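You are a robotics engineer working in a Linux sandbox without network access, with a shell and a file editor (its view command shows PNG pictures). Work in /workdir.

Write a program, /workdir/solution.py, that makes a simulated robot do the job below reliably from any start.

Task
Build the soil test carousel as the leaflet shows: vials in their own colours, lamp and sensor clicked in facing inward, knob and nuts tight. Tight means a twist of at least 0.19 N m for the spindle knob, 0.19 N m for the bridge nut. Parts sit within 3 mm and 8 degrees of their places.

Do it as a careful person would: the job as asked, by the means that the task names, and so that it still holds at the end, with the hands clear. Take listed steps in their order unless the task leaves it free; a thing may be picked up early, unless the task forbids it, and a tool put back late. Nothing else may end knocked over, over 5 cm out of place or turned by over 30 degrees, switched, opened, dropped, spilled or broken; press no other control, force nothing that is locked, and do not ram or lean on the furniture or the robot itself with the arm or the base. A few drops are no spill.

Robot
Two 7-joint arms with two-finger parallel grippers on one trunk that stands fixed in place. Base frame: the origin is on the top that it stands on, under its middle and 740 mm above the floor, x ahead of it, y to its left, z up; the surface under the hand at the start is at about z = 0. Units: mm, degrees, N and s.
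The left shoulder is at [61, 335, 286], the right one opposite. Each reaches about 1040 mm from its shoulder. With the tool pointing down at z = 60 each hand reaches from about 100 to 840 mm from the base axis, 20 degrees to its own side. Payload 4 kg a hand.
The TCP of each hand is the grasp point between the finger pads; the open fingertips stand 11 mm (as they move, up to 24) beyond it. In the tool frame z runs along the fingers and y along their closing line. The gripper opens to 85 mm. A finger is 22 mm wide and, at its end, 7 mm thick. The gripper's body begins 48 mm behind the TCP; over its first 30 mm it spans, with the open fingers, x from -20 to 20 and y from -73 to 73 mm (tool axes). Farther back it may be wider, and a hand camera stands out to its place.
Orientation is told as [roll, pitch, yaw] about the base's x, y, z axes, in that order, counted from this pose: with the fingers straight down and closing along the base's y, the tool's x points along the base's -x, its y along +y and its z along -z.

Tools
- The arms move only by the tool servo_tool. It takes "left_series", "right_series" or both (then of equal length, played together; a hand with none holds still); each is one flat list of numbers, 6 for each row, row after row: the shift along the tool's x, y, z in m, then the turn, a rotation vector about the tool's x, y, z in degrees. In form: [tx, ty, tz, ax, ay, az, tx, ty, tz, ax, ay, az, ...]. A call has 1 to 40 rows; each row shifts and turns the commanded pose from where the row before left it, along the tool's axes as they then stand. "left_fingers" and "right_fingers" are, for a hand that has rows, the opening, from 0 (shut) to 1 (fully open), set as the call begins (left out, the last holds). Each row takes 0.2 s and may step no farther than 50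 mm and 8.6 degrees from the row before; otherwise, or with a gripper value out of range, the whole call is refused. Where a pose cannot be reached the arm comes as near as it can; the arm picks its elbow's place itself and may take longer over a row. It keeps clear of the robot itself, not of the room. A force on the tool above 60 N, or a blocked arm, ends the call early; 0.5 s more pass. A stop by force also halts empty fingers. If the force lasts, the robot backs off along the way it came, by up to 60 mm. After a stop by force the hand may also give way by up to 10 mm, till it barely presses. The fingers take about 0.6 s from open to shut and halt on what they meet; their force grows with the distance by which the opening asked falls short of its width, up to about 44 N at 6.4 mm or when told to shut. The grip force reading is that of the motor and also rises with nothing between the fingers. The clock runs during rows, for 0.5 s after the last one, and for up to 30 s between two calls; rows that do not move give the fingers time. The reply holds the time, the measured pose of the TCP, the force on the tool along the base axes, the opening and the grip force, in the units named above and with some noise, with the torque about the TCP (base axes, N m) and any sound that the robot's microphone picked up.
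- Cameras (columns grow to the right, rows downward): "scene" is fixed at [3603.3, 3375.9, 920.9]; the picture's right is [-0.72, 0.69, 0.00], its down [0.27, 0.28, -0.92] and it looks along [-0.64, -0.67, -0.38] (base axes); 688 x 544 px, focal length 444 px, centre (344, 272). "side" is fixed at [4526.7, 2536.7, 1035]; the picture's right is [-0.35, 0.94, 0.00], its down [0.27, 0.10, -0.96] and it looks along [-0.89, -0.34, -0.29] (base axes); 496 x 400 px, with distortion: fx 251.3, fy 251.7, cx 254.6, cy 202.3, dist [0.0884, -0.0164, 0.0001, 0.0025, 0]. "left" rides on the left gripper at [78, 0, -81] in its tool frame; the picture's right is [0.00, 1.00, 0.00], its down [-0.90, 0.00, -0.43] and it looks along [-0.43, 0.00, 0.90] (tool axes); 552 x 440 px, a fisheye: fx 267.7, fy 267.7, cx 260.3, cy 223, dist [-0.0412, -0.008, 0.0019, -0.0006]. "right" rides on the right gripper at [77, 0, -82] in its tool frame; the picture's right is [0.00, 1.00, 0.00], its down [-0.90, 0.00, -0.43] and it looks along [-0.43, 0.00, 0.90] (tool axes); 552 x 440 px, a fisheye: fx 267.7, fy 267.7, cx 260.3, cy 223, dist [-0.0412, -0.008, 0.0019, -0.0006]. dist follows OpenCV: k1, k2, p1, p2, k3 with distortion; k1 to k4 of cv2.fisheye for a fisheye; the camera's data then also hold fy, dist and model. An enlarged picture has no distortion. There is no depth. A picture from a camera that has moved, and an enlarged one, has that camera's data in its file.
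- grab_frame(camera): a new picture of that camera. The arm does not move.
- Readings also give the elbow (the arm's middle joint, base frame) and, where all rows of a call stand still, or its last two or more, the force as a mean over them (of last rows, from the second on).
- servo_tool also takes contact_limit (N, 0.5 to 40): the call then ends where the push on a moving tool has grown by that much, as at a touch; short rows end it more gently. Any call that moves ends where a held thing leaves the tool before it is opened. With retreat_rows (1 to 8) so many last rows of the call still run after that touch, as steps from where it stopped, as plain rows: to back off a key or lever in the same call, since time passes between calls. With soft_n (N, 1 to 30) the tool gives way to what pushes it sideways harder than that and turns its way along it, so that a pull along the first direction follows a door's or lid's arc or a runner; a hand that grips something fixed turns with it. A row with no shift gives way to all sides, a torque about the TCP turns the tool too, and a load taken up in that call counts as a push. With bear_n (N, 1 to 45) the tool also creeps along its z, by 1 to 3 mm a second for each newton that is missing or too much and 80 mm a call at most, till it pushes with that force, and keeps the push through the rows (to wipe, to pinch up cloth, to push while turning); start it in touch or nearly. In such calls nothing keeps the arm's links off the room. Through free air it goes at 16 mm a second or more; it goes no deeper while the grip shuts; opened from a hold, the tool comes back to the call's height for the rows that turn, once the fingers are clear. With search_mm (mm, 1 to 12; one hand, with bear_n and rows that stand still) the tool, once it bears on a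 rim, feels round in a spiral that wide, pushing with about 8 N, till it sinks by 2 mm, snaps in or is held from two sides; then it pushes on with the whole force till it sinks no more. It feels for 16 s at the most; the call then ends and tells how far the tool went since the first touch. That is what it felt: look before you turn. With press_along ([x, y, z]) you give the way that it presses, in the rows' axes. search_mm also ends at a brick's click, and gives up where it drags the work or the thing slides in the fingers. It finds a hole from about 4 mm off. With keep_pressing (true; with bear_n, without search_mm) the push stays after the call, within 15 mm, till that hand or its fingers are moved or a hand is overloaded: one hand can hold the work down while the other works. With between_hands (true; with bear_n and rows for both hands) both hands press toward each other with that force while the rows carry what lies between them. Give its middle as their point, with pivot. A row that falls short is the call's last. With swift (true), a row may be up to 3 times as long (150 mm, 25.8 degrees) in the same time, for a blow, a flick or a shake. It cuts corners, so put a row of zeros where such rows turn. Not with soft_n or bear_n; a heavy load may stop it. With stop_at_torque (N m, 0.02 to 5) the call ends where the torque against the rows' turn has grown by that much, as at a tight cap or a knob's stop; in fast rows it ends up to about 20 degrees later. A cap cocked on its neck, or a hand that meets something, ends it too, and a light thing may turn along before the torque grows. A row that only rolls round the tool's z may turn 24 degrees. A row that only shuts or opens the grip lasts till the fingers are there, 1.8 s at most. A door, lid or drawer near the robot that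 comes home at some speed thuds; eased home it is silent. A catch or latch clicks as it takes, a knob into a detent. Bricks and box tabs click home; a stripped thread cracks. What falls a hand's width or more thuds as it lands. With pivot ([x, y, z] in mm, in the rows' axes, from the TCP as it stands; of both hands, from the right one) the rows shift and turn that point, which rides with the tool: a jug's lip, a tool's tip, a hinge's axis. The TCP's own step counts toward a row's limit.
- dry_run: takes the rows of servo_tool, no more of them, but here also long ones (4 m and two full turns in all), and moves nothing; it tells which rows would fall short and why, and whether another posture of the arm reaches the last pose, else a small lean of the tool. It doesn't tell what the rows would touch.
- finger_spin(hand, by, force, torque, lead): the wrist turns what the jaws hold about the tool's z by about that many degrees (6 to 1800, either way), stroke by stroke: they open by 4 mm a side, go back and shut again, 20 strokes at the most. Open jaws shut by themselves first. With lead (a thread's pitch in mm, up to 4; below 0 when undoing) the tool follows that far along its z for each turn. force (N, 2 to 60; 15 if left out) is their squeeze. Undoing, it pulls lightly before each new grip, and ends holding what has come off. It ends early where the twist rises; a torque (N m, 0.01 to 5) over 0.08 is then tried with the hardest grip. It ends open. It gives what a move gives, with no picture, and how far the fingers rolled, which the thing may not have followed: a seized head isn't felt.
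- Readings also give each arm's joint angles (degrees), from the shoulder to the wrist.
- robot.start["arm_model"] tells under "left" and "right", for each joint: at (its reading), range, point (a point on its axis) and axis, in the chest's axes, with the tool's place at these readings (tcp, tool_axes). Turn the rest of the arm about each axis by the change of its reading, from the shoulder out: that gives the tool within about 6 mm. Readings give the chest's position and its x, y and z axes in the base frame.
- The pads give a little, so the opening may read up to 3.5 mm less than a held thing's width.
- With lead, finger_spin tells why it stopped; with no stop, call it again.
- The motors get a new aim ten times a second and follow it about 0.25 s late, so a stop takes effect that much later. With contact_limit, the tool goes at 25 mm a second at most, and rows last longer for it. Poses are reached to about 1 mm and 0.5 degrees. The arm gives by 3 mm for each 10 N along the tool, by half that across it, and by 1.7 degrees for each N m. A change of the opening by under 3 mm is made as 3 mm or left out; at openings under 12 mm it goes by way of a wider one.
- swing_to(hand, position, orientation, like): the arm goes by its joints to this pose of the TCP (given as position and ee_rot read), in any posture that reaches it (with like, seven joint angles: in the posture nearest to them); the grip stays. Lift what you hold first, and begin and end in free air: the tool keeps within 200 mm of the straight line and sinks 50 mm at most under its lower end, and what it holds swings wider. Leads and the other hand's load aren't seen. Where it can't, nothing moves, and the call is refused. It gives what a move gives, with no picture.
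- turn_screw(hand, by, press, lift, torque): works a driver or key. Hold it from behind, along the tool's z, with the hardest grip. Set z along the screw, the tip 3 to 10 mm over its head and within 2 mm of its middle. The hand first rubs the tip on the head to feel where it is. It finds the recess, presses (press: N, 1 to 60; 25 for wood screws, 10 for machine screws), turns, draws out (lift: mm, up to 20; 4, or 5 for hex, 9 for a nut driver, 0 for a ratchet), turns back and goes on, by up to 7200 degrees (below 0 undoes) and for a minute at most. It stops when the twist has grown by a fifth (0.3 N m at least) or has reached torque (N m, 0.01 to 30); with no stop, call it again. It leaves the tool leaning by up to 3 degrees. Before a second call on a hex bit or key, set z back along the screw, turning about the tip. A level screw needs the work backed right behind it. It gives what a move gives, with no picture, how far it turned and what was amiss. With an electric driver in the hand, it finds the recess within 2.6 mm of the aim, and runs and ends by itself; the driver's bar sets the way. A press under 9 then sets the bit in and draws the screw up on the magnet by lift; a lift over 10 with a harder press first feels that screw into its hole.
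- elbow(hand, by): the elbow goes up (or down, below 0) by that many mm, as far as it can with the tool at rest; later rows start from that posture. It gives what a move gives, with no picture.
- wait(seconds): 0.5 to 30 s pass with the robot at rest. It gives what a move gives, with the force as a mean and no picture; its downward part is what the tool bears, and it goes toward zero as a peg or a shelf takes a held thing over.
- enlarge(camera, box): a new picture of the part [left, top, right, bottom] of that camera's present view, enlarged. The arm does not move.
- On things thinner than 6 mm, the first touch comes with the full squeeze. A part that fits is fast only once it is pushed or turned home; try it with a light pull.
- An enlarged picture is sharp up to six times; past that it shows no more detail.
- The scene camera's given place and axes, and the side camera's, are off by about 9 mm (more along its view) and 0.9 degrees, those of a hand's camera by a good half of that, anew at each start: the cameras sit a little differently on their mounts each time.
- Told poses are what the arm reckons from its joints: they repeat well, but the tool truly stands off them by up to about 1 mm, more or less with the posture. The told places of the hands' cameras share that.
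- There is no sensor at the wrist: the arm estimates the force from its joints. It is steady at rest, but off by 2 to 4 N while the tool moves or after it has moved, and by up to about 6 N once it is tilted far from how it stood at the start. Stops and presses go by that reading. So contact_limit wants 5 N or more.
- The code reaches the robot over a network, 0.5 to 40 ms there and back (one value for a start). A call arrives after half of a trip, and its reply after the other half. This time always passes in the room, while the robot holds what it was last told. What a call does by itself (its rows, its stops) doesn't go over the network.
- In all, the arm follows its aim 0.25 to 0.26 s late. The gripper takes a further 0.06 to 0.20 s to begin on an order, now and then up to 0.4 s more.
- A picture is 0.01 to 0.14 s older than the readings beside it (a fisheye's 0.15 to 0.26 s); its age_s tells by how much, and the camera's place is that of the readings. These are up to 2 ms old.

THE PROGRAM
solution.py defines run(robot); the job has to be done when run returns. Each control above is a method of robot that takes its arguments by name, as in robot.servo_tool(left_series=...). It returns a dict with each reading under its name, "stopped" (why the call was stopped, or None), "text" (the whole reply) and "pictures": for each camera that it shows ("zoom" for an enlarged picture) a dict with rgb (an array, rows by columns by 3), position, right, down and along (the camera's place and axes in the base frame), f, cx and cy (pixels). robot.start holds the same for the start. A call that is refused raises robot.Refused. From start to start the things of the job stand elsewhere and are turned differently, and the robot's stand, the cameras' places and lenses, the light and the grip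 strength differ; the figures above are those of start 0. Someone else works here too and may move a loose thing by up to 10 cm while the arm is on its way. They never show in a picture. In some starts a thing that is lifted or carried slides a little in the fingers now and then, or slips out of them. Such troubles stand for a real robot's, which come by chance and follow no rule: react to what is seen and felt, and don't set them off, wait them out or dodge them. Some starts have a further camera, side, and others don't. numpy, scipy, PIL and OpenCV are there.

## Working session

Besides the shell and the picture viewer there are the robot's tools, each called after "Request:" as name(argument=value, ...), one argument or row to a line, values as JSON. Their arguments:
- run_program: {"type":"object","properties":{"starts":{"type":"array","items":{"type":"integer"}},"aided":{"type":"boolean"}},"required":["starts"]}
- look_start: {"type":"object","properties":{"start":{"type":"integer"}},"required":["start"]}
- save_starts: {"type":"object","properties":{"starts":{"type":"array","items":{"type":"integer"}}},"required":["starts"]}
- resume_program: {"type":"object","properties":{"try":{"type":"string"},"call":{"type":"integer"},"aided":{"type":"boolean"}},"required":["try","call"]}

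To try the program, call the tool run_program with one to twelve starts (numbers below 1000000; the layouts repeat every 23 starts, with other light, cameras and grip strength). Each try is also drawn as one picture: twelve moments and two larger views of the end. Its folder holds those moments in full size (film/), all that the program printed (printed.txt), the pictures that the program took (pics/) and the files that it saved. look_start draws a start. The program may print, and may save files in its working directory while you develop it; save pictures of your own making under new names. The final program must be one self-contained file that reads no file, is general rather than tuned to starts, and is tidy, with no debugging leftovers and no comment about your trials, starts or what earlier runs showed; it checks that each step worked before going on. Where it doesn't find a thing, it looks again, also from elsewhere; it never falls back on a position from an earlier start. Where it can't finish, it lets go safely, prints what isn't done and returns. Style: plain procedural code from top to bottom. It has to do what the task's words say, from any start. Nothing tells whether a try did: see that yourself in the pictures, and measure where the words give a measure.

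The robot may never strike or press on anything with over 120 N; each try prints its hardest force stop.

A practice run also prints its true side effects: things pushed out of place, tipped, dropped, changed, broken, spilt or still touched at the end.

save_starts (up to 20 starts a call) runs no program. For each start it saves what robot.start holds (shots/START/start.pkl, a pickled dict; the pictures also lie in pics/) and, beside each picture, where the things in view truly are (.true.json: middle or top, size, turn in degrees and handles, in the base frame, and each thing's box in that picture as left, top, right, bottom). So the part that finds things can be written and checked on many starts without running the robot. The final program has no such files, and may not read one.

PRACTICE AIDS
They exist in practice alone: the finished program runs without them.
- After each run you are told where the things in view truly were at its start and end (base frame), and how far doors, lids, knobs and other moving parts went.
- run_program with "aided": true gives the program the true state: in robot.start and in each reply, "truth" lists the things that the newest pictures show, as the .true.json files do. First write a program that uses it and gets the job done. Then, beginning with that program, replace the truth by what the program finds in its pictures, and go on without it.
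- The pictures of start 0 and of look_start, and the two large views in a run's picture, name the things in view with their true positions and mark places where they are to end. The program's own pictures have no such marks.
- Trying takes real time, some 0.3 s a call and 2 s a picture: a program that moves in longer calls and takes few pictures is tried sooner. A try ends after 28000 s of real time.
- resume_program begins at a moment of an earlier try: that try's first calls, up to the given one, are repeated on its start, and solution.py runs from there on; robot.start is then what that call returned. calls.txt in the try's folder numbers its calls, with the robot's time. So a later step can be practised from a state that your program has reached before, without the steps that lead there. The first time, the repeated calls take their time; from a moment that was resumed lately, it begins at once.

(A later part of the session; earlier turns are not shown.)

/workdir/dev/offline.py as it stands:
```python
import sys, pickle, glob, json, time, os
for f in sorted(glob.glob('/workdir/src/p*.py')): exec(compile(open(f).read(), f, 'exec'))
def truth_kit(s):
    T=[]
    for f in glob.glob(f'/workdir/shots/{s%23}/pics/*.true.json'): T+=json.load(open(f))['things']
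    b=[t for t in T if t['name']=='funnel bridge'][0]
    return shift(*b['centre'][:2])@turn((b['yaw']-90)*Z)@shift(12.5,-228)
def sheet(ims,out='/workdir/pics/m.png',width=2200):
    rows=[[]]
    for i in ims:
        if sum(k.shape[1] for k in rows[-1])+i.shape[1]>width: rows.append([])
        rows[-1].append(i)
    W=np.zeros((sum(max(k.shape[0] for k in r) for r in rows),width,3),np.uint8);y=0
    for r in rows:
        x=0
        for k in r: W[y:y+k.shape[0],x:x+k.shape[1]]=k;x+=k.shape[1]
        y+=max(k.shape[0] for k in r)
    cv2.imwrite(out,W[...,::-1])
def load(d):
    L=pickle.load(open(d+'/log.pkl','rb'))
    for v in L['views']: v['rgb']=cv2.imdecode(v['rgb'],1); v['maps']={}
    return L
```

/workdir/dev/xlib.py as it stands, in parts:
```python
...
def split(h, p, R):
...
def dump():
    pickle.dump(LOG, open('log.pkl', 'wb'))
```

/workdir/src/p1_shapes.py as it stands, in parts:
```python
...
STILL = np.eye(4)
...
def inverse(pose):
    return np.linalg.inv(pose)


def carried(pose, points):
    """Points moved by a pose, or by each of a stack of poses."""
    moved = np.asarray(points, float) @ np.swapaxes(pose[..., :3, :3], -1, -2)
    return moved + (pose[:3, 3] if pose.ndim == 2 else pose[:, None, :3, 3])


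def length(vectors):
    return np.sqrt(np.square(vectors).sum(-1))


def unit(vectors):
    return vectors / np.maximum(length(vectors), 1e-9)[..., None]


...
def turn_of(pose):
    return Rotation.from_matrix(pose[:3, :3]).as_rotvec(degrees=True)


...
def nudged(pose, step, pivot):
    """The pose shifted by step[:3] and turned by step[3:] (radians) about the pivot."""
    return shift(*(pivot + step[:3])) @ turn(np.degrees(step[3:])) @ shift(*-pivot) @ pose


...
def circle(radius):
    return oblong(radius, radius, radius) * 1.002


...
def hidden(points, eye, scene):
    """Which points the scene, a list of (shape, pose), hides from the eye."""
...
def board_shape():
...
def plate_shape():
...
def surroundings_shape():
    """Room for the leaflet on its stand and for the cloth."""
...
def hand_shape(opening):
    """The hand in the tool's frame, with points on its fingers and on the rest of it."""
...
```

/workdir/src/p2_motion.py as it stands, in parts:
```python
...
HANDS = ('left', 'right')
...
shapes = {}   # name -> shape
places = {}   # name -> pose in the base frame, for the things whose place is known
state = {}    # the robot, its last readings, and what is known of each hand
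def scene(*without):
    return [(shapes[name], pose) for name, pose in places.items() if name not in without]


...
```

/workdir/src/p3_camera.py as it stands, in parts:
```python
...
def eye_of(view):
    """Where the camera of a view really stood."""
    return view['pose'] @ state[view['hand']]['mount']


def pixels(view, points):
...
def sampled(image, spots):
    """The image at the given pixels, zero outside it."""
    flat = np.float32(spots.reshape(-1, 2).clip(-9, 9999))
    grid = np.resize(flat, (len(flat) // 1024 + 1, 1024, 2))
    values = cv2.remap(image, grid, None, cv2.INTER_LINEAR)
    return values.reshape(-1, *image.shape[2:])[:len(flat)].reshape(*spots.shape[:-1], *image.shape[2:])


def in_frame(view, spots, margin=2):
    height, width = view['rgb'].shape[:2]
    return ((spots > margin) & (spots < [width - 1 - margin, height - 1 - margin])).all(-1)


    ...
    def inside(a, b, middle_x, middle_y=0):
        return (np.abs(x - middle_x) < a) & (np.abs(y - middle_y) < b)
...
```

Request:
run_program(
  starts=[1,2,3,4,5,7,8,10,12,13,19,20],
  aided=true,
)

```text
start 1: the program ran to its end; ended at 225 s after 154 calls; force stops 0; side effects: none; picture: runs/012_start1/film.png
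truly, at the start (base frame, mm): spindle bearing middle [774.0, -296.0, 12.0], turned -174.0 degrees; vial carousel middle [538.0, -397.0, 35.0], turned -15.0 degrees; red vial middle [612.0, 198.0, 26.0], turned 146.0 degrees; orange vial middle [465.0, 64.0, 37.0], turned -36.0 degrees; yellow vial middle [457.0, -45.0, 37.0], turned 9.0 degrees; green vial middle [643.0, 102.0, 37.0], turned -103.0 degrees; blue vial middle [622.0, -17.0, 37.0], turned -21.0 degrees; purple vial middle [501.0, 29.0, 37.0], turned 152.0 degrees; long spacer middle [500.0, -515.0, 52.0], turned 90.0 degrees; long spacer middle [500.0, 115.0, 52.0], turned 90.0 degrees; funnel bridge middle [575.0, 28.0, 29.0], turned 90.0 degrees; feed funnel middle [483.0, 174.0, 26.0], turned 162.0 degrees; spindle knob middle [517.0, -559.0, 23.0], turned -135.0 degrees; test lamp middle [657.0, -422.0, 26.0], turned -110.0 degrees; colour sensor middle [663.0, 145.0, 24.0], turned -50.0 degrees; bridge nut middle [696.0, -544.0, 23.0], turned -117.0 degrees
truly, at the end (base frame, mm): spindle bearing middle [774.0, -296.0, 12.0], turned -174.0 degrees; vial carousel middle [538.0, -397.0, 35.0], turned -15.0 degrees; red vial middle [612.0, 198.0, 26.0], turned 146.0 degrees; orange vial middle [465.0, 64.0, 37.0], turned -36.0 degrees; yellow vial middle [457.0, -45.0, 37.0], turned 9.0 degrees; green vial middle [643.0, 102.0, 37.0], turned -103.0 degrees; blue vial middle [622.0, -17.0, 37.0], turned -21.0 degrees; purple vial middle [501.0, 29.0, 37.0], turned 152.0 degrees; long spacer middle [500.0, -515.0, 52.0], turned 90.0 degrees; long spacer middle [500.0, 115.0, 52.0], turned 90.0 degrees; funnel bridge middle [575.0, 28.0, 29.0], turned 90.0 degrees; feed funnel middle [483.0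, 174.0, 26.0], turned 162.0 degrees; spindle knob middle [517.0, -559.0, 23.0], turned -135.0 degrees; test lamp middle [657.0, -422.0, 26.0], turned -110.0 degrees; colour sensor middle [663.0, 145.0, 24.0], turned -50.0 degrees; bridge nut middle [696.0, -544.0, 23.0], turned -117.0 degrees
16 224.7 5

start 2: the program ran to its end; ended at 248 s after 157 calls; force stops 0; side effects: none; picture: runs/012_start2/film.png
truly, at the start (base frame, mm): spindle bearing middle [672.0, 263.0, 17.0], turned 142.0 degrees; vial carousel middle [719.0, 115.0, 35.0], turned 172.0 degrees; red vial middle [153.0, 48.0, 37.0], turned 73.0 degrees; orange vial middle [360.0, 224.0, 37.0], turned -145.0 degrees; yellow vial middle [171.0, 388.0, 9.0], turned 173.0 degrees; green vial middle [365.0, 353.0, 37.0], turned -16.0 degrees; blue vial middle [258.0, 71.0, 37.0], turned -180.0 degrees; purple vial middle [211.0, 255.0, 37.0], turned 25.0 degrees; long spacer middle [815.0, 100.0, 52.0], turned -180.0 degrees; long spacer middle [185.0, 100.0, 52.0], turned -180.0 degrees; funnel bridge middle [272.0, 175.0, 29.0], turned -180.0 degrees; feed funnel middle [355.0, 98.0, 26.0], turned -103.0 degrees; spindle knob middle [564.0, 334.0, 23.0], turned -82.0 degrees; test lamp middle [746.0, 287.0, 26.0], turned -145.0 degrees; colour sensor middle [137.0, 207.0, 20.0], turned -180.0 degrees; bridge nut middle [732.0, 346.0, 23.0], turned -176.0 degrees
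truly, at the end (base frame, mm): spindle bearing middle [672.0, 263.0, 17.0], turned 142.0 degrees; vial carousel middle [719.0, 115.0, 35.0], turned 172.0 degrees; red vial middle [153.0, 48.0, 37.0], turned 73.0 degrees; orange vial middle [360.0, 224.0, 37.0], turned -145.0 degrees; yellow vial middle [171.0, 388.0, 9.0], turned 173.0 degrees; green vial middle [365.0, 353.0, 37.0], turned -16.0 degrees; blue vial middle [258.0, 71.0, 37.0], turned -180.0 degrees; purple vial middle [211.0, 255.0, 37.0], turned 25.0 degrees; long spacer middle [815.0, 100.0, 52.0], turned -180.0 degrees; long spacer middle [185.0, 100.0, 52.0], turned -180.0 degrees; funnel bridge middle [272.0, 175.0, 29.0], turned -180.0 degrees; feed funnel middle [355.0, 98.0, 26.0], turned -103.0 degrees; spindle knob middle [564.0, 334.0, 23.0], turned -82.0 degrees; test lamp middle [746.0, 287.0, 26.0], turned -145.0 degrees; colour sensor middle [137.0, 207.0, 20.0], turned -180.0 degrees; bridge nut middle [732.0, 346.0, 23.0], turned -176.0 degrees
16 248.3 5

start 3: the program ran to its end; ended at 223 s after 154 calls; force stops 0; side effects: none; picture: runs/012_start3/film.png
truly, at the start (base frame, mm): spindle bearing middle [569.0, 170.0, 12.0], turned -34.0 degrees; vial carousel middle [573.0, -184.0, 35.0], turned 160.0 degrees; red vial middle [297.0, 267.0, 37.0], turned -118.0 degrees; orange vial middle [330.0, 35.0, 37.0], turned -159.0 degrees; yellow vial middle [188.0, 191.0, 37.0], turned 148.0 degrees; green vial middle [399.0, 310.0, 37.0], turned 56.0 degrees; blue vial middle [141.0, 215.0, 26.0], turned -122.0 degrees; purple vial middle [291.0, 321.0, 26.0], turned -89.0 degrees; long spacer middle [647.0, -294.0, 52.0], turned 135.0 degrees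; long spacer middle [202.0, 152.0, 52.0], turned 135.0 degrees; funnel bridge middle [316.0, 143.0, 29.0], turned 135.0 degrees; feed funnel middle [455.0, 246.0, 37.0], turned 70.0 degrees; spindle knob middle [700.0, -277.0, 23.0], turned 38.0 degrees; test lamp middle [845.0, -220.0, 15.0], turned 177.0 degrees; colour sensor middle [389.0, 127.0, 26.0], turned -122.0 degrees; bridge nut middle [795.0, -265.0, 12.0], turned -68.0 degrees
truly, at the end (base frame, mm): spindle bearing middle [569.0, 170.0, 12.0], turned -34.0 degrees; vial carousel middle [573.0, -184.0, 35.0], turned 160.0 degrees; red vial middle [297.0, 267.0, 37.0], turned -118.0 degrees; orange vial middle [330.0, 35.0, 37.0], turned -159.0 degrees; yellow vial middle [188.0, 191.0, 37.0], turned 148.0 degrees; green vial middle [399.0, 310.0, 37.0], turned 56.0 degrees; blue vial middle [141.0, 215.0, 26.0], turned -122.0 degrees; purple vial middle [291.0, 321.0, 26.0], turned -89.0 degrees; long spacer middle [647.0, -294.0, 52.0], turned 135.0 degrees; long spacer middle [202.0, 152.0, 52.0], turned 135.0 degrees; funnel bridge middle [316.0, 143.0, 29.0], turned 135.0 degrees; feed funnel middle [455.0, 246.0, 37.0], turned 70.0 degrees; spindle knob middle [700.0, -277.0, 23.0], turned 38.0 degrees; test lamp middle [845.0, -220.0, 15.0], turned 177.0 degrees; colour sensor middle [389.0, 127.0, 26.0], turned -122.0 degrees; bridge nut middle [795.0, -265.0, 12.0], turned -68.0 degrees
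16 223.3 5

start 4: the program ran to its end; ended at 224 s after 154 calls; force stops 0; side effects: none; picture: runs/012_start4/film.png
truly, at the start (base frame, mm): spindle bearing middle [715.0, 14.0, 17.0], turned -43.0 degrees; vial carousel middle [744.0, -171.0, 35.0], turned -165.0 degrees; red vial middle [475.0, 259.0, 37.0], turned -152.0 degrees; orange vial middle [503.0, 37.0, 37.0], turned -8.0 degrees; yellow vial middle [619.0, 32.0, 37.0], turned -161.0 degrees; green vial middle [662.0, 208.0, 37.0], turned -125.0 degrees; blue vial middle [561.0, 274.0, 26.0], turned -34.0 degrees; purple vial middle [453.0, 34.0, 37.0], turned -27.0 degrees; long spacer middle [500.0, -415.0, 52.0], turned 90.0 degrees; long spacer middle [500.0, 215.0, 52.0], turned 90.0 degrees; funnel bridge middle [575.0, 128.0, 29.0], turned 90.0 degrees; feed funnel middle [674.0, 276.0, 26.0], turned 22.0 degrees; spindle knob middle [751.0, -277.0, 23.0], turned 161.0 degrees; test lamp middle [648.0, -504.0, 15.0], turned 174.0 degrees; colour sensor middle [683.0, 95.0, 37.0], turned 180.0 degrees; bridge nut middle [733.0, -359.0, 23.0], turned 2.0 degrees
truly, at the end (base frame, mm): spindle bearing middle [715.0, 14.0, 17.0], turned -43.0 degrees; vial carousel middle [744.0, -171.0, 35.0], turned -165.0 degrees; red vial middle [475.0, 259.0, 37.0], turned -152.0 degrees; orange vial middle [503.0, 37.0, 37.0], turned -8.0 degrees; yellow vial middle [619.0, 32.0, 37.0], turned -161.0 degrees; green vial middle [662.0, 208.0, 37.0], turned -125.0 degrees; blue vial middle [561.0, 274.0, 26.0], turned -34.0 degrees; purple vial middle [453.0, 34.0, 37.0], turned -27.0 degrees; long spacer middle [500.0, -415.0, 52.0], turned 90.0 degrees; long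 spacer middle [500.0, 215.0, 52.0], turned 90.0 degrees; funnel bridge middle [575.0, 128.0, 29.0], turned 90.0 degrees; feed funnel middle [674.0, 276.0, 26.0], turned 22.0 degrees; spindle knob middle [751.0, -277.0, 23.0], turned 161.0 degrees; test lamp middle [648.0, -504.0, 15.0], turned 174.0 degrees; colour sensor middle [683.0, 95.0, 37.0], turned 180.0 degrees; bridge nut middle [733.0, -359.0, 23.0], turned 2.0 degrees
16 224.2 5

start 5: the program ran to its end; ended at 227 s after 154 calls; force stops 0; side effects: none; picture: runs/012_start5/film.png
truly, at the start (base frame, mm): spindle bearing middle [674.0, 27.0, 12.0], turned 168.0 degrees; vial carousel middle [425.0, -235.0, 35.0], turned 115.0 degrees; red vial middle [348.0, 252.0, 37.0], turned -37.0 degrees; orange vial middle [607.0, 343.0, 9.0], turned -178.0 degrees; yellow vial middle [693.0, 139.0, 9.0], turned -91.0 degrees; green vial middle [513.0, 151.0, 37.0], turned -117.0 degrees; blue vial middle [434.0, 231.0, 37.0], turned 99.0 degrees; purple vial middle [373.0, 201.0, 37.0], turned 136.0 degrees; long spacer middle [400.0, -365.0, 52.0], turned 90.0 degrees; long spacer middle [400.0, 265.0, 52.0], turned 90.0 degrees; funnel bridge middle [475.0, 178.0, 29.0], turned 90.0 degrees; feed funnel middle [462.0, 359.0, 26.0], turned -23.0 degrees; spindle knob middle [438.0, -360.0, 23.0], turned -168.0 degrees; test lamp middle [490.0, -366.0, 26.0], turned 3.0 degrees; colour sensor middle [372.0, 329.0, 15.0], turned 90.0 degrees; bridge nut middle [558.0, -321.0, 23.0], turned 48.0 degrees
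truly, at the end (base frame, mm): spindle bearing middle [674.0, 27.0, 12.0], turned 168.0 degrees; vial carousel middle [425.0, -235.0, 35.0], turned 115.0 degrees; red vial middle [348.0, 252.0, 37.0], turned -37.0 degrees; orange vial middle [607.0, 343.0, 9.0], turned -178.0 degrees; yellow vial middle [693.0, 139.0, 9.0], turned -91.0 degrees; green vial middle [513.0, 151.0, 37.0], turned -117.0 degrees; blue vial middle [434.0, 231.0, 37.0], turned 99.0 degrees; purple vial middle [373.0, 201.0, 37.0], turned 136.0 degrees; long spacer middle [400.0, -365.0, 52.0], turned 90.0 degrees; long spacer middle [400.0, 265.0, 52.0], turned 90.0 degrees; funnel bridge middle [475.0, 178.0, 29.0], turned 90.0 degrees; feed funnel middle [462.0, 359.0, 26.0], turned -23.0 degrees; spindle knob middle [438.0, -360.0, 23.0], turned -168.0 degrees; test lamp middle [490.0, -366.0, 26.0], turned 3.0 degrees; colour sensor middle [372.0, 329.0, 15.0], turned 90.0 degrees; bridge nut middle [558.0, -321.0, 23.0], turned 48.0 degrees
16 227.0 5

start 7: the program ran to its end; ended at 241 s after 154 calls; force stops 0; side effects: none; picture: runs/012_start7/film.png
truly, at the start (base frame, mm): spindle bearing middle [759.0, -75.0, 17.0], turned 34.0 degrees; vial carousel middle [525.0, -385.0, 35.0], turned 115.0 degrees; red vial middle [658.0, 121.0, 37.0], turned 44.0 degrees; orange vial middle [795.0, -9.0, 9.0], turned -86.0 degrees; yellow vial middle [532.0, 76.0, 37.0], turned 29.0 degrees; green vial middle [565.0, 205.0, 26.0], turned 167.0 degrees; blue vial middle [507.0, 229.0, 9.0], turned -14.0 degrees; purple vial middle [467.0, 89.0, 37.0], turned 137.0 degrees; long spacer middle [500.0, -515.0, 52.0], turned 90.0 degrees; long spacer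 middle [500.0, 115.0, 52.0], turned 90.0 degrees; funnel bridge middle [575.0, 28.0, 29.0], turned 90.0 degrees; feed funnel middle [465.0, -53.0, 37.0], turned -5.0 degrees; spindle knob middle [659.0, -395.0, 23.0], turned -82.0 degrees; test lamp middle [692.0, -591.0, 15.0], turned -74.0 degrees; colour sensor middle [673.0, 182.0, 14.0], turned -53.0 degrees; bridge nut middle [656.0, -491.0, 23.0], turned -170.0 degrees
truly, at the end (base frame, mm): spindle bearing middle [759.0, -75.0, 17.0], turned 34.0 degrees; vial carousel middle [525.0, -385.0, 35.0], turned 115.0 degrees; red vial middle [658.0, 121.0, 37.0], turned 44.0 degrees; orange vial middle [795.0, -9.0, 9.0], turned -86.0 degrees; yellow vial middle [532.0, 76.0, 37.0], turned 29.0 degrees; green vial middle [565.0, 205.0, 26.0], turned 167.0 degrees; blue vial middle [507.0, 229.0, 9.0], turned -14.0 degrees; purple vial middle [467.0, 89.0, 37.0], turned 137.0 degrees; long spacer middle [500.0, -515.0, 52.0], turned 90.0 degrees; long spacer middle [500.0, 115.0, 52.0], turned 90.0 degrees; funnel bridge middle [575.0, 28.0, 29.0], turned 90.0 degrees; feed funnel middle [465.0, -53.0, 37.0], turned -5.0 degrees; spindle knob middle [659.0, -395.0, 23.0], turned -82.0 degrees; test lamp middle [692.0, -591.0, 15.0], turned -74.0 degrees; colour sensor middle [673.0, 182.0, 14.0], turned -53.0 degrees; bridge nut middle [656.0, -491.0, 23.0], turned -170.0 degrees
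16 240.5 5

start 8: the program ran to its end; ended at 220 s after 154 calls; force stops 0; side effects: none; picture: runs/012_start8/film.png
truly, at the start (base frame, mm): spindle bearing middle [496.0, 163.0, 17.0], turned -44.0 degrees; vial carousel middle [596.0, -204.0, 35.0], turned 105.0 degrees; red vial middle [151.0, 187.0, 26.0], turned -2.0 degrees; orange vial middle [423.0, 190.0, 37.0], turned 146.0 degrees; yellow vial middle [286.0, 348.0, 26.0], turned 154.0 degrees; green vial middle [335.0, 370.0, 26.0], turned -172.0 degrees; blue vial middle [465.0, 251.0, 37.0], turned 71.0 degrees; purple vial middle [182.0, 108.0, 37.0], turned -10.0 degrees; long spacer middle [647.0, -294.0, 52.0], turned 135.0 degrees; long spacer middle [202.0, 152.0, 52.0], turned 135.0 degrees; funnel bridge middle [316.0, 143.0, 29.0], turned 135.0 degrees; feed funnel middle [250.0, 76.0, 37.0], turned -68.0 degrees; spindle knob middle [649.0, -44.0, 23.0], turned 69.0 degrees; test lamp middle [752.0, -287.0, 15.0], turned -35.0 degrees; colour sensor middle [428.0, 341.0, 15.0], turned 72.0 degrees; bridge nut middle [713.0, -108.0, 23.0], turned -168.0 degrees
truly, at the end (base frame, mm): spindle bearing middle [496.0, 163.0, 17.0], turned -44.0 degrees; vial carousel middle [596.0, -204.0, 35.0], turned 105.0 degrees; red vial middle [151.0, 187.0, 26.0], turned -2.0 degrees; orange vial middle [423.0, 190.0, 37.0], turned 146.0 degrees; yellow vial middle [286.0, 348.0, 26.0], turned 154.0 degrees; green vial middle [335.0, 370.0, 26.0], turned -172.0 degrees; blue vial middle [465.0, 251.0, 37.0], turned 71.0 degrees; purple vial middle [182.0, 108.0, 37.0], turned -10.0 degrees; long spacer middle [647.0, -294.0, 52.0], turned 135.0 degrees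; long spacer middle [202.0, 152.0, 52.0], turned 135.0 degrees; funnel bridge middle [316.0, 143.0, 29.0], turned 135.0 degrees; feed funnel middle [250.0, 76.0, 37.0], turned -68.0 degrees; spindle knob middle [649.0, -44.0, 23.0], turned 69.0 degrees; test lamp middle [752.0, -287.0, 15.0], turned -35.0 degrees; colour sensor middle [428.0, 341.0, 15.0], turned 72.0 degrees; bridge nut middle [713.0, -108.0, 23.0], turned -168.0 degrees
16 220.1 5

start 10: the program ran to its end; ended at 278 s after 159 calls; force stops 0; side effects: none; picture: runs/012_start10/film.png
truly, at the start (base frame, mm): spindle bearing middle [513.0, 69.0, 17.0], turned -112.0 degrees; vial carousel middle [715.0, 119.0, 35.0], turned -176.0 degrees; red vial middle [343.0, 127.0, 37.0], turned -70.0 degrees; orange vial middle [223.0, 345.0, 37.0], turned 101.0 degrees; yellow vial middle [247.0, 68.0, 37.0], turned -1.0 degrees; green vial middle [144.0, 387.0, 9.0], turned -174.0 degrees; blue vial middle [107.0, 152.0, 26.0], turned 172.0 degrees; purple vial middle [145.0, 176.0, 37.0], turned 34.0 degrees; long spacer middle [815.0, 100.0, 52.0], turned -180.0 degrees; long spacer middle [185.0, 100.0, 52.0], turned -180.0 degrees; funnel bridge middle [272.0, 175.0, 29.0], turned -180.0 degrees; feed funnel middle [133.0, 63.0, 26.0], turned 1.0 degrees; spindle knob middle [792.0, 369.0, 12.0], turned 52.0 degrees; test lamp middle [883.0, 207.0, 15.0], turned -102.0 degrees; colour sensor middle [102.0, 234.0, 13.0], turned 24.0 degrees; bridge nut middle [900.0, 347.0, 12.0], turned 167.0 degrees
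truly, at the end (base frame, mm): spindle bearing middle [513.0, 69.0, 17.0], turned -112.0 degrees; vial carousel middle [715.0, 119.0, 35.0], turned -176.0 degrees; red vial middle [343.0, 127.0, 37.0], turned -70.0 degrees; orange vial middle [223.0, 345.0, 37.0], turned 101.0 degrees; yellow vial middle [247.0, 68.0, 37.0], turned -1.0 degrees; green vial middle [144.0, 387.0, 9.0], turned -174.0 degrees; blue vial middle [107.0, 152.0, 26.0], turned 172.0 degrees; purple vial middle [145.0, 176.0, 37.0], turned 34.0 degrees; long spacer middle [185.0, 100.0, 52.0], turned -180.0 degrees; funnel bridge middle [272.0, 175.0, 29.0], turned -180.0 degrees; feed funnel middle [133.0, 63.0, 26.0], turned 1.0 degrees; spindle knob middle [792.0, 369.0, 12.0], turned 52.0 degrees; test lamp middle [883.0, 207.0, 15.0], turned -102.0 degrees; colour sensor middle [102.0, 234.0, 13.0], turned 24.0 degrees; bridge nut middle [900.0, 347.0, 12.0], turned 167.0 degrees; bridge nut middle [166.0, 310.0, 23.0], turned -138.0 degrees
16 278.4 5

start 12: the program ran to its end; ended at 231 s after 154 calls; force stops 0; side effects: none; picture: runs/012_start12/film.png
truly, at the start (base frame, mm): spindle bearing middle [708.0, -312.0, 17.0], turned -61.0 degrees; vial carousel middle [475.0, -335.0, 35.0], turned 115.0 degrees; red vial middle [576.0, 78.0, 37.0], turned -95.0 degrees; orange vial middle [674.0, 227.0, 26.0], turned -105.0 degrees; yellow vial middle [611.0, 235.0, 26.0], turned 163.0 degrees; green vial middle [487.0, 146.0, 37.0], turned 72.0 degrees; blue vial middle [709.0, 30.0, 37.0], turned 176.0 degrees; purple vial middle [482.0, 222.0, 26.0], turned 54.0 degrees; long spacer middle [450.0, -465.0, 52.0], turned 90.0 degrees; long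 spacer middle [450.0, 165.0, 52.0], turned 90.0 degrees; funnel bridge middle [525.0, 78.0, 29.0], turned 90.0 degrees; feed funnel middle [422.0, 101.0, 37.0], turned -153.0 degrees; spindle knob middle [683.0, -126.0, 23.0], turned -49.0 degrees; test lamp middle [675.0, -538.0, 15.0], turned 92.0 degrees; colour sensor middle [700.0, 117.0, 24.0], turned -88.0 degrees; bridge nut middle [573.0, -466.0, 23.0], turned -45.0 degrees
truly, at the end (base frame, mm): spindle bearing middle [708.0, -312.0, 17.0], turned -61.0 degrees; vial carousel middle [475.0, -335.0, 35.0], turned 115.0 degrees; red vial middle [576.0, 78.0, 37.0], turned -95.0 degrees; orange vial middle [674.0, 227.0, 26.0], turned -105.0 degrees; yellow vial middle [611.0, 235.0, 26.0], turned 163.0 degrees; green vial middle [487.0, 146.0, 37.0], turned 72.0 degrees; blue vial middle [709.0, 30.0, 37.0], turned 176.0 degrees; purple vial middle [482.0, 222.0, 26.0], turned 54.0 degrees; long spacer middle [450.0, -465.0, 52.0], turned 90.0 degrees; long spacer middle [450.0, 165.0, 52.0], turned 90.0 degrees; funnel bridge middle [525.0, 78.0, 29.0], turned 90.0 degrees; feed funnel middle [422.0, 101.0, 37.0], turned -153.0 degrees; spindle knob middle [683.0, -126.0, 23.0], turned -49.0 degrees; test lamp middle [675.0, -538.0, 15.0], turned 92.0 degrees; colour sensor middle [700.0, 117.0, 24.0], turned -88.0 degrees; bridge nut middle [573.0, -466.0, 23.0], turned -45.0 degrees
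16 230.5 5

start 13: the program ran to its end; ended at 272 s after 160 calls; force stops 0; side effects: none; picture: runs/012_start13/film.png
truly, at the start (base frame, mm): spindle bearing middle [404.0, 336.0, 17.0], turned 120.0 degrees; vial carousel middle [685.0, 125.0, 35.0], turned -155.0 degrees; red vial middle [141.0, 209.0, 37.0], turned 129.0 degrees; orange vial middle [356.0, 116.0, 37.0], turned -17.0 degrees; yellow vial middle [114.0, 256.0, 9.0], turned 90.0 degrees; green vial middle [248.0, 357.0, 37.0], turned -66.0 degrees; blue vial middle [96.0, 231.0, 26.0], turned 93.0 degrees; purple vial middle [319.0, 341.0, 37.0], turned 135.0 degrees; long spacer middle [815.0, 100.0, 52.0], turned 180.0 degrees; long spacer middle [185.0, 100.0, 52.0], turned 180.0 degrees; funnel bridge middle [272.0, 175.0, 29.0], turned 180.0 degrees; feed funnel middle [262.0, 83.0, 26.0], turned 38.0 degrees; spindle knob middle [708.0, 373.0, 12.0], turned -168.0 degrees; test lamp middle [909.0, 260.0, 15.0], turned 25.0 degrees; colour sensor middle [170.0, 59.0, 24.0], turned 162.0 degrees; bridge nut middle [859.0, 245.0, 23.0], turned 164.0 degrees
truly, at the end (base frame, mm): spindle bearing middle [404.0, 336.0, 17.0], turned 120.0 degrees; vial carousel middle [685.0, 125.0, 35.0], turned -155.0 degrees; red vial middle [141.0, 209.0, 37.0], turned 129.0 degrees; orange vial middle [356.0, 116.0, 37.0], turned -17.0 degrees; yellow vial middle [114.0, 256.0, 9.0], turned 90.0 degrees; green vial middle [248.0, 357.0, 37.0], turned -66.0 degrees; blue vial middle [96.0, 231.0, 26.0], turned 93.0 degrees; purple vial middle [319.0, 341.0, 37.0], turned 135.0 degrees; long spacer middle [815.0, 100.0, 52.0], turned 180.0 degrees; long spacer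 middle [185.0, 100.0, 52.0], turned 180.0 degrees; funnel bridge middle [272.0, 175.0, 29.0], turned 180.0 degrees; feed funnel middle [262.0, 83.0, 26.0], turned 38.0 degrees; spindle knob middle [708.0, 373.0, 12.0], turned -168.0 degrees; test lamp middle [909.0, 260.0, 15.0], turned 25.0 degrees; colour sensor middle [170.0, 59.0, 24.0], turned 162.0 degrees; bridge nut middle [859.0, 245.0, 23.0], turned 164.0 degrees
16 272.4 5

start 19: the program ran to its end; ended at 229 s after 154 calls; force stops 0; side effects: none; picture: runs/012_start19/film.png
truly, at the start (base frame, mm): spindle bearing middle [654.0, -236.0, 17.0], turned -137.0 degrees; vial carousel middle [467.0, -372.0, 35.0], turned 8.0 degrees; red vial middle [596.0, 248.0, 26.0], turned 90.0 degrees; orange vial middle [398.0, 140.0, 37.0], turned -149.0 degrees; yellow vial middle [634.0, 248.0, 26.0], turned 66.0 degrees; green vial middle [695.0, 19.0, 37.0], turned 178.0 degrees; blue vial middle [436.0, 107.0, 37.0], turned 121.0 degrees; purple vial middle [562.0, 28.0, 37.0], turned -167.0 degrees; long spacer middle [450.0, -465.0, 52.0], turned 90.0 degrees; long spacer middle [450.0, 165.0, 52.0], turned 90.0 degrees; funnel bridge middle [525.0, 78.0, 29.0], turned 90.0 degrees; feed funnel middle [717.0, 132.0, 26.0], turned 22.0 degrees; spindle knob middle [639.0, -49.0, 23.0], turned -94.0 degrees; test lamp middle [703.0, -375.0, 26.0], turned 31.0 degrees; colour sensor middle [407.0, 246.0, 15.0], turned 60.0 degrees; bridge nut middle [704.0, -573.0, 12.0], turned 57.0 degrees
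truly, at the end (base frame, mm): spindle bearing middle [654.0, -236.0, 17.0], turned -137.0 degrees; vial carousel middle [467.0, -372.0, 35.0], turned 8.0 degrees; red vial middle [596.0, 248.0, 26.0], turned 90.0 degrees; orange vial middle [398.0, 140.0, 37.0], turned -149.0 degrees; yellow vial middle [634.0, 248.0, 26.0], turned 66.0 degrees; green vial middle [695.0, 19.0, 37.0], turned 178.0 degrees; blue vial middle [436.0, 107.0, 37.0], turned 121.0 degrees; purple vial middle [562.0, 28.0, 37.0], turned -167.0 degrees; long spacer middle [450.0, -465.0, 52.0], turned 90.0 degrees; long spacer middle [450.0, 165.0, 52.0], turned 90.0 degrees; funnel bridge middle [525.0, 78.0, 29.0], turned 90.0 degrees; feed funnel middle [717.0, 132.0, 26.0], turned 22.0 degrees; spindle knob middle [639.0, -49.0, 23.0], turned -94.0 degrees; test lamp middle [703.0, -375.0, 26.0], turned 31.0 degrees; colour sensor middle [407.0, 246.0, 15.0], turned 60.0 degrees; bridge nut middle [704.0, -573.0, 12.0], turned 57.0 degrees
16 228.6 5

start 20: the program ran to its end; ended at 254 s after 156 calls; force stops 0; side effects: none; picture: runs/012_start20/film.png
truly, at the start (base frame, mm): spindle bearing middle [556.0, 368.0, 13.0], turned -68.0 degrees; vial carousel middle [713.0, 165.0, 35.0], turned -49.0 degrees; red vial middle [174.0, 271.0, 37.0], turned 116.0 degrees; orange vial middle [180.0, 45.0, 37.0], turned 103.0 degrees; yellow vial middle [306.0, 65.0, 37.0], turned 50.0 degrees; green vial middle [157.0, 315.0, 37.0], turned -70.0 degrees; blue vial middle [236.0, 226.0, 37.0], turned 172.0 degrees; purple vial middle [272.0, 86.0, 37.0], turned 90.0 degrees; long spacer middle [815.0, 100.0, 52.0], turned -180.0 degrees; long spacer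 middle [185.0, 100.0, 52.0], turned -180.0 degrees; funnel bridge middle [272.0, 175.0, 29.0], turned 180.0 degrees; feed funnel middle [106.0, 159.0, 15.0], turned -61.0 degrees; spindle knob middle [528.0, 297.0, 23.0], turned -154.0 degrees; test lamp middle [782.0, 281.0, 26.0], turned 143.0 degrees; colour sensor middle [343.0, 103.0, 24.0], turned -84.0 degrees; bridge nut middle [733.0, 284.0, 23.0], turned -81.0 degrees
truly, at the end (base frame, mm): spindle bearing middle [556.0, 368.0, 13.0], turned -68.0 degrees; vial carousel middle [713.0, 165.0, 35.0], turned -49.0 degrees; red vial middle [174.0, 271.0, 37.0], turned 116.0 degrees; orange vial middle [180.0, 45.0, 37.0], turned 103.0 degrees; yellow vial middle [306.0, 65.0, 37.0], turned 50.0 degrees; green vial middle [157.0, 315.0, 37.0], turned -70.0 degrees; blue vial middle [236.0, 226.0, 37.0], turned 172.0 degrees; purple vial middle [272.0, 86.0, 37.0], turned 90.0 degrees; long spacer middle [815.0, 100.0, 52.0], turned -180.0 degrees; long spacer middle [185.0, 100.0, 52.0], turned -180.0 degrees; funnel bridge middle [272.0, 175.0, 29.0], turned 180.0 degrees; feed funnel middle [106.0, 159.0, 15.0], turned -61.0 degrees; spindle knob middle [528.0, 297.0, 23.0], turned -154.0 degrees; test lamp middle [782.0, 281.0, 26.0], turned 143.0 degrees; colour sensor middle [343.0, 103.0, 24.0], turned -84.0 degrees; bridge nut middle [733.0, 284.0, 23.0], turned -81.0 degrees
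16 254.1 5
```

```bash
cd /workdir; cat runs/012*/dry.txt | cut -c1-200 | head -20
```

```text
cat: 'runs/012*/dry.txt': No such file or directory
```

```bash
cd /workdir
cat > src/p4_vision.py <<'E'


# ---------------------------------------------------------------- colours

def chance(view, colour):
    """For each pixel, how likely it shows that colour."""
    if colour not in view['maps']:
        h, s, v = np.moveaxis(cv2.cvtColor(np.float32(view['rgb']) / 255, cv2.COLOR_RGB2HSV), -1, 0)
        ref = np.median(v)
        def band(x, a, b, w): return ((x - a) / w + .5).clip(0, 1) * ((b - x) / w + .5).clip(0, 1)
        view['maps'][colour] = np.float32(dict(
            mat=lambda: band(h, 175, 230, 10) * band(s, .1, .6, .08), wood=lambda: band(h, 22, 62, 8) * band(s, .2, .7, .1),
            black=lambda: band(s, -1, .3, .1) * band(v / ref, -1, .65, .2), white=lambda: band(s, -1, .22, .1) * band(v / ref, 1, 9, .2),
            steel=lambda: band(s, -1, .15, .08)).get(colour, lambda: 0 * h)())
    return view['maps'][colour]


def tones(view):
    """The picture as brightness and two colour differences."""
    if 'tones' not in view['maps']:
        mix = np.float32([[0.3, 0.3, 0.3], [0.8, -0.8, 0], [0.4, 0.4, -0.8]])
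        view['maps']['tones'] = cv2.transform(cv2.GaussianBlur(np.float32(view['rgb']), (0, 0), 0.8), mix)
    return view['maps']['tones']


# ---------------------------------------------------------------- measuring by edges

def in_sight(view, points, others):
    """Which points a view shows, with the other things and the hand's own fingers in the way."""
    shown = in_frame(view, pixels(view, points), 4)
    blockers = [*others, (hand_shape(view['opening']), view['tool'])]
    shown[shown] = ~hidden(points[shown], eye_of(view)[:3, 3], blockers)
    return shown


def visible_edges(view, form, pose, others):
    """The edges that a view shows: points and outward ways in the thing's frame, and the colour inside."""
    point, run, first, second, into_first, into_second = form['edges'].transpose(1, 0, 2)
    sight = unit(carried(inverse(pose), eye_of(view)[:3, 3]) - point)
    a, b = (first * sight).sum(1), (second * sight).sum(1)
    border = (a > 0) != (b > 0)
    crease = (np.minimum(a, b) > 0.2) & ((first * second).sum(1) < 0.5)
    grazed = border & ~(first.any(1) & second.any(1)) & (np.maximum(a, b) < 0.25)
    keep = np.flatnonzero((border | crease) & ~grazed & (length(np.cross(run, sight)) > 0.3))
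    keep = keep[in_sight(view, carried(pose, point[keep]), [(form, pose), *others])]
    across = unit(np.cross(run, sight))
    across *= -np.sign((across * np.where((a > 0)[:, None], into_first, into_second)).sum(1))[:, None]
    return point[keep], across[keep], np.where(border, form['edge_colour'], 'any')[keep]


def edge_misses(view, pose, edges, reach):
    """For each edge point: where it is, its outward way, how far out the picture has the edge, and a weight."""
    points, across, colours = carried(pose, edges[0]), edges[1] @ pose[:3, :3].T, edges[2]
    eye = eye_of(view)
    grain = float(np.median((points - eye[:3, 3]) @ eye[:3, 2])) / view['f']
    reach = max(reach, 2.5 * grain)
    step = max(0.7 * grain, reach / 14)
    count = math.ceil(reach / step) + 3
    offsets = np.arange(-count, count + 1) * step
    spots = pixels(view, points[:, None] + offsets[:, None] * across[:, None])
    profile = sampled(tones(view), spots)
    slope = length(profile[:, 2:] - profile[:, :-2]) * (in_frame(view, spots[:, 2:]) & in_frame(view, spots[:, :-2]))
    left, middle, right = slope[:, 1:-3], slope[:, 2:-2], slope[:, 3:-1]
    fitting = np.zeros_like(middle)
    for colour in set(colours) - {'any'}:
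        likely = sampled(chance(view, colour), spots[colours == colour])
        inner, outer = likely[:, :-6] + likely[:, 1:-5], likely[:, 6:] + likely[:, 5:-1]
        fitting[colours == colour] = ((inner - outer) / 2).clip(0)
    strength = middle ** 2 / (middle ** 2 + 7 ** 2) * (middle >= left) * (middle > right)
    merit = strength * (0.3 + fitting) * (1 + 0.15 * np.log1p(middle)) * np.exp(-(offsets[3:-3] / reach) ** 2)
    pick = np.arange(len(points)), merit.argmax(1)
    bend = np.minimum(left[pick] - 2 * middle[pick] + right[pick], -1e-6)
    miss = offsets[3:-3][pick[1]] + step * (0.5 * (left[pick] - right[pick]) / bend).clip(-1, 1)
    return points, across, miss, strength[pick] * (0.4 + 0.6 * fitting[pick]), grain


def robust_step(rows, misses, weights, scales, slack, drift):
    """The step that best explains the misses, with the whole drift from the first guess held near slack."""
    step = np.zeros(len(slack))
    for _ in range(4):
        trust = weights / (1 + ((misses - rows @ step) / scales) ** 2) ** 2
        step = np.linalg.solve(rows.T @ (rows * trust[:, None]) + np.diag(slack ** -2.0),
                               rows.T @ (trust * misses) - drift / slack ** 2)
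    return step


def edge_rows(view, pose, edges, reach, pivot):
    """One view's part of a fit: how a step of the thing about the pivot moves each edge, and the misses."""
    points, across, miss, weight, grain = edge_misses(view, pose, edges, reach)
    weight = weight * min(1, 100 / len(points)) / (0.2 ** 2 + (0.5 * grain) ** 2)
    scale = np.full(len(points), max(0.5 * reach, 1.2 * grain))
    return np.c_[across, np.cross(points - pivot, across)], miss, weight, scale


def fitted(form, pose, views, others, reaches=(6, 4, 2.5, 1.5, 1, 0.7), slack=(8, 8, 8, 25, 25, 25), axes=STILL):
    """The pose at which the thing's edges lie on those in the views; slack is along and about the axes."""
    slack, frame = np.r_[slack[:3], np.radians(slack[3:])], np.kron(np.eye(2), axes[:3, :3])
    drift = np.zeros(6)
    for turn_number, reach in enumerate(reaches):
        if turn_number % 2 == 0:
            edges = [visible_edges(view, form, pose, others) for view in views]
        pivot = carried(pose, form['centre'])
        parts = [edge_rows(view, pose, seen, reach, pivot) for view, seen in zip(views, edges) if len(seen[0])]
        if not parts:
            break
        rows, misses, weights, scales = (np.concatenate(column) for column in zip(*parts))
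        step = robust_step(rows @ frame, misses, weights, scales, slack, drift)
        drift += step
        pose = nudged(pose, frame @ step, pivot)
    return pose


def calibrate(views):
    """Finds the board, the plate and how each camera sits on its mount, all together."""
    names = ('board', 'plate')
    slack = np.r_[[30, 30, 0.01, 1e-5, 1e-5, 0.1] * 2, [5, 5, 10, 0.015, 0.015, 0.015] * 2]
    drift = np.zeros(len(slack))
    for turn_number, reach in enumerate((24, 18, 14, 10, 7, 5, 3, 2, 1.5, 1, 0.8, 0.8)):
        if turn_number % 4 == 0:
            edges = {(i, name): visible_edges(view, shapes[name], places[name], scene(name))
                     for i, view in enumerate(views) for name in names}
        parts = []
        for (i, name), seen in edges.items():
            if len(seen[0]):
                view, pivot = views[i], places[name][:3, 3]
                moves, *rest = edge_rows(view, places[name], seen, reach, pivot)
                eye = eye_of(view)
                swings = moves[:, 3:] + np.cross(pivot - eye[:3, 3], moves[:, :3])
                rows = np.zeros((len(moves), 4, 6))
                rows[:, names.index(name)] = moves
                rows[:, 2 + HANDS.index(view['hand'])] = -np.c_[moves[:, :3] @ eye[:3, :3], swings @ eye[:3, :3]]
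                parts.append((rows.reshape(len(moves), -1), *rest))
        step = robust_step(*(np.concatenate(column) for column in zip(*parts)), slack, drift)
        drift += step
        for name, move in zip(names, step.reshape(4, 6)):
            places[name] = nudged(places[name], move, places[name][:3, 3])
        for hand, move in zip(HANDS, step.reshape(4, 6)[2:]):
            state[hand]['mount'] = state[hand]['mount'] @ nudged(STILL, move, np.zeros(3))
    places['surroundings'] = places['board']
E
cat >> dev/offline.py <<'E'
DATA=sorted(glob.glob('/workdir/runs/011_*')+glob.glob('/workdir/runs/012_*'),key=lambda d:int(d.split('start')[1]))
def setup(L):
    for h in HANDS: state[h]=dict(mount=STILL)
    places.clear()
    shapes.update(board=board_shape(), plate=plate_shape(), surroundings=surroundings_shape())
    places.update(board=L['kit'],plate=L['kit'],surroundings=L['kit'])
def overlay(view,things,scale=1.0,others=None,crop=None):
    im=cv2.resize(view['rgb'],None,fx=scale,fy=scale,interpolation=cv2.INTER_CUBIC if scale>1 else cv2.INTER_AREA)
    for form,pose in things:
        e=visible_edges(view,form,pose,[t for t in things if t[0] is not form] if others is None else others)
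        for u in pixels(view,carried(pose,e[0])): cv2.circle(im,tuple(np.round(((u+.5)*scale-.5)*16).astype(int)),14,(255,0,255),-1,cv2.LINE_AA,4)
    return im
def brief(p): return np.r_[p[:3,3],turn_of(p)].round(2)
np.set_printoptions(suppress=True,linewidth=200)
E
cat > dev/t2.py <<'E'
exec(open('/workdir/dev/offline.py').read())
C={}
for d in DATA:
    s=int(d.split('start')[1]); L=load(d); setup(L)
    V=[v for v in L['views'] if v['tag'] in('plate','survey')]
    t=time.time(); calibrate(V); K=inverse(truth_kit(s))
    print(s,round(time.time()-t,1),brief(K@places['board'])[[0,1,5]],brief(K@places['plate'])[[0,1,5]],brief(state['left']['mount']).round(1),brief(state['right']['mount']).round(1))
    C[d]=(dict(places),{h:state[h]['mount'] for h in HANDS})
    if s==int(sys.argv[1]): sheet([overlay(v,scene(),1.3) for v in V[:8:2]+V[-2:]])
pickle.dump(C,open('dev/cal.pkl','wb'))
E
python3 dev/t2.py 5
```

```text
0 2.1 [-0.18  0.3   0.01] [ 0.19  0.11 -0.  ] [-4.4  6.8  3.9 -0.4  0.8  0.1] [ 2.9 -1.9 -6.6 -0.  -0.1 -0.1]
1 2.0 [-0.94 -0.63 -0.1 ] [-0.4  -0.56 -0.06] [-0.2 -4.3  7.9  0.3 -0.7 -0. ] [ 1.9 -2.2  0.9 -0.3 -0.2 -0.3]
2 2.4 [ 0.21  0.55 -0.06] [ 0.85  0.31 -0.01] [-2.  -2.1  3.8  0.4  0.4 -0.3] [ 0.9  1.3 -1.6 -0.1  0.   0.3]
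3 2.4 [ 0.88 -0.68 -0.03] [ 1.47 -0.51  0.08] [-1.9  5.7 -9.6 -0.2  0.7 -0.5] [-7.  -2.6  4.  -0.7 -0.2  0.4]
4 2.2 [ 0.88 -0.1   0.04] [1.22 0.01 0.04] [-2.1 -2.4 15.   0.1  0.3  0.1] [-1.9 -0.9 -5.7 -0.1 -0.   0.8]
5 2.2 [ 0.94 -0.64  0.06] [ 1.1  -0.58  0.04] [-4.9  4.  -9.7  0.2  0.2  0.4] [-5.8  0.7  1.1 -0.3  0.7 -0.7]
7 2.1 [ 1.51 -0.62 -0.04] [ 1.96 -0.57 -0.  ] [ 5.3 -1.8  5.7  0.1 -0.2  0.4] [-2.5 -1.2  1.8 -0.2  0.6 -0. ]
8 2.5 [ 0.53 -0.37  0.04] [ 1.17 -0.55  0.12] [ 1.6 -3.9 -7.  -0.   0.3 -0.2] [-2.5 -3.3  2.1 -0.3  0.2  0.1]
10 2.1 [-0.93 -0.41 -0.03] [-0.7  -0.76  0.  ] [-2.8 -5.6 23.5 -0.3 -0.  -0.2] [-1.  -1.4  0.4  0.3  0.   0.2]
12 2.1 [ 1.05 -0.37 -0.07] [ 1.36 -0.38 -0.08] [-9.  -5.6 -5.8  0.   0.4 -0.4] [ 2.9 -2.9 -3.5 -0.5  0.2  0.3]
13 2.3 [-0.16 -0.06 -0.09] [ 0.27 -0.22 -0.08] [-1.8 -4.1  4.8  0.1 -0.1 -0.1] [ 1.4 -2.9 15.6  0.8 -0.5  0.6]
14 2.5 [-0.94  0.96  0.07] [-0.3   1.17  0.09] [ 5.9 -3.2  5.   0.8 -0.5 -0.3] [-0.   0.4 -9.2 -0.  -0.   0.1]
19 2.3 [-0.01 -0.18 -0.06] [ 0.48 -0.2  -0.03] [-2.2  2.3 -3.5  0.4  0.  -0.1] [-2.3  3.6 -2.1  0.   0.   0. ]
20 2.3 [-0.36  0.87  0.05] [0.19 0.44 0.11] [-3.4 -1.8  1.3 -0.1  0.1  0.4] [-2.2  0.6 -0.1  0.5  1.  -0.7]
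```

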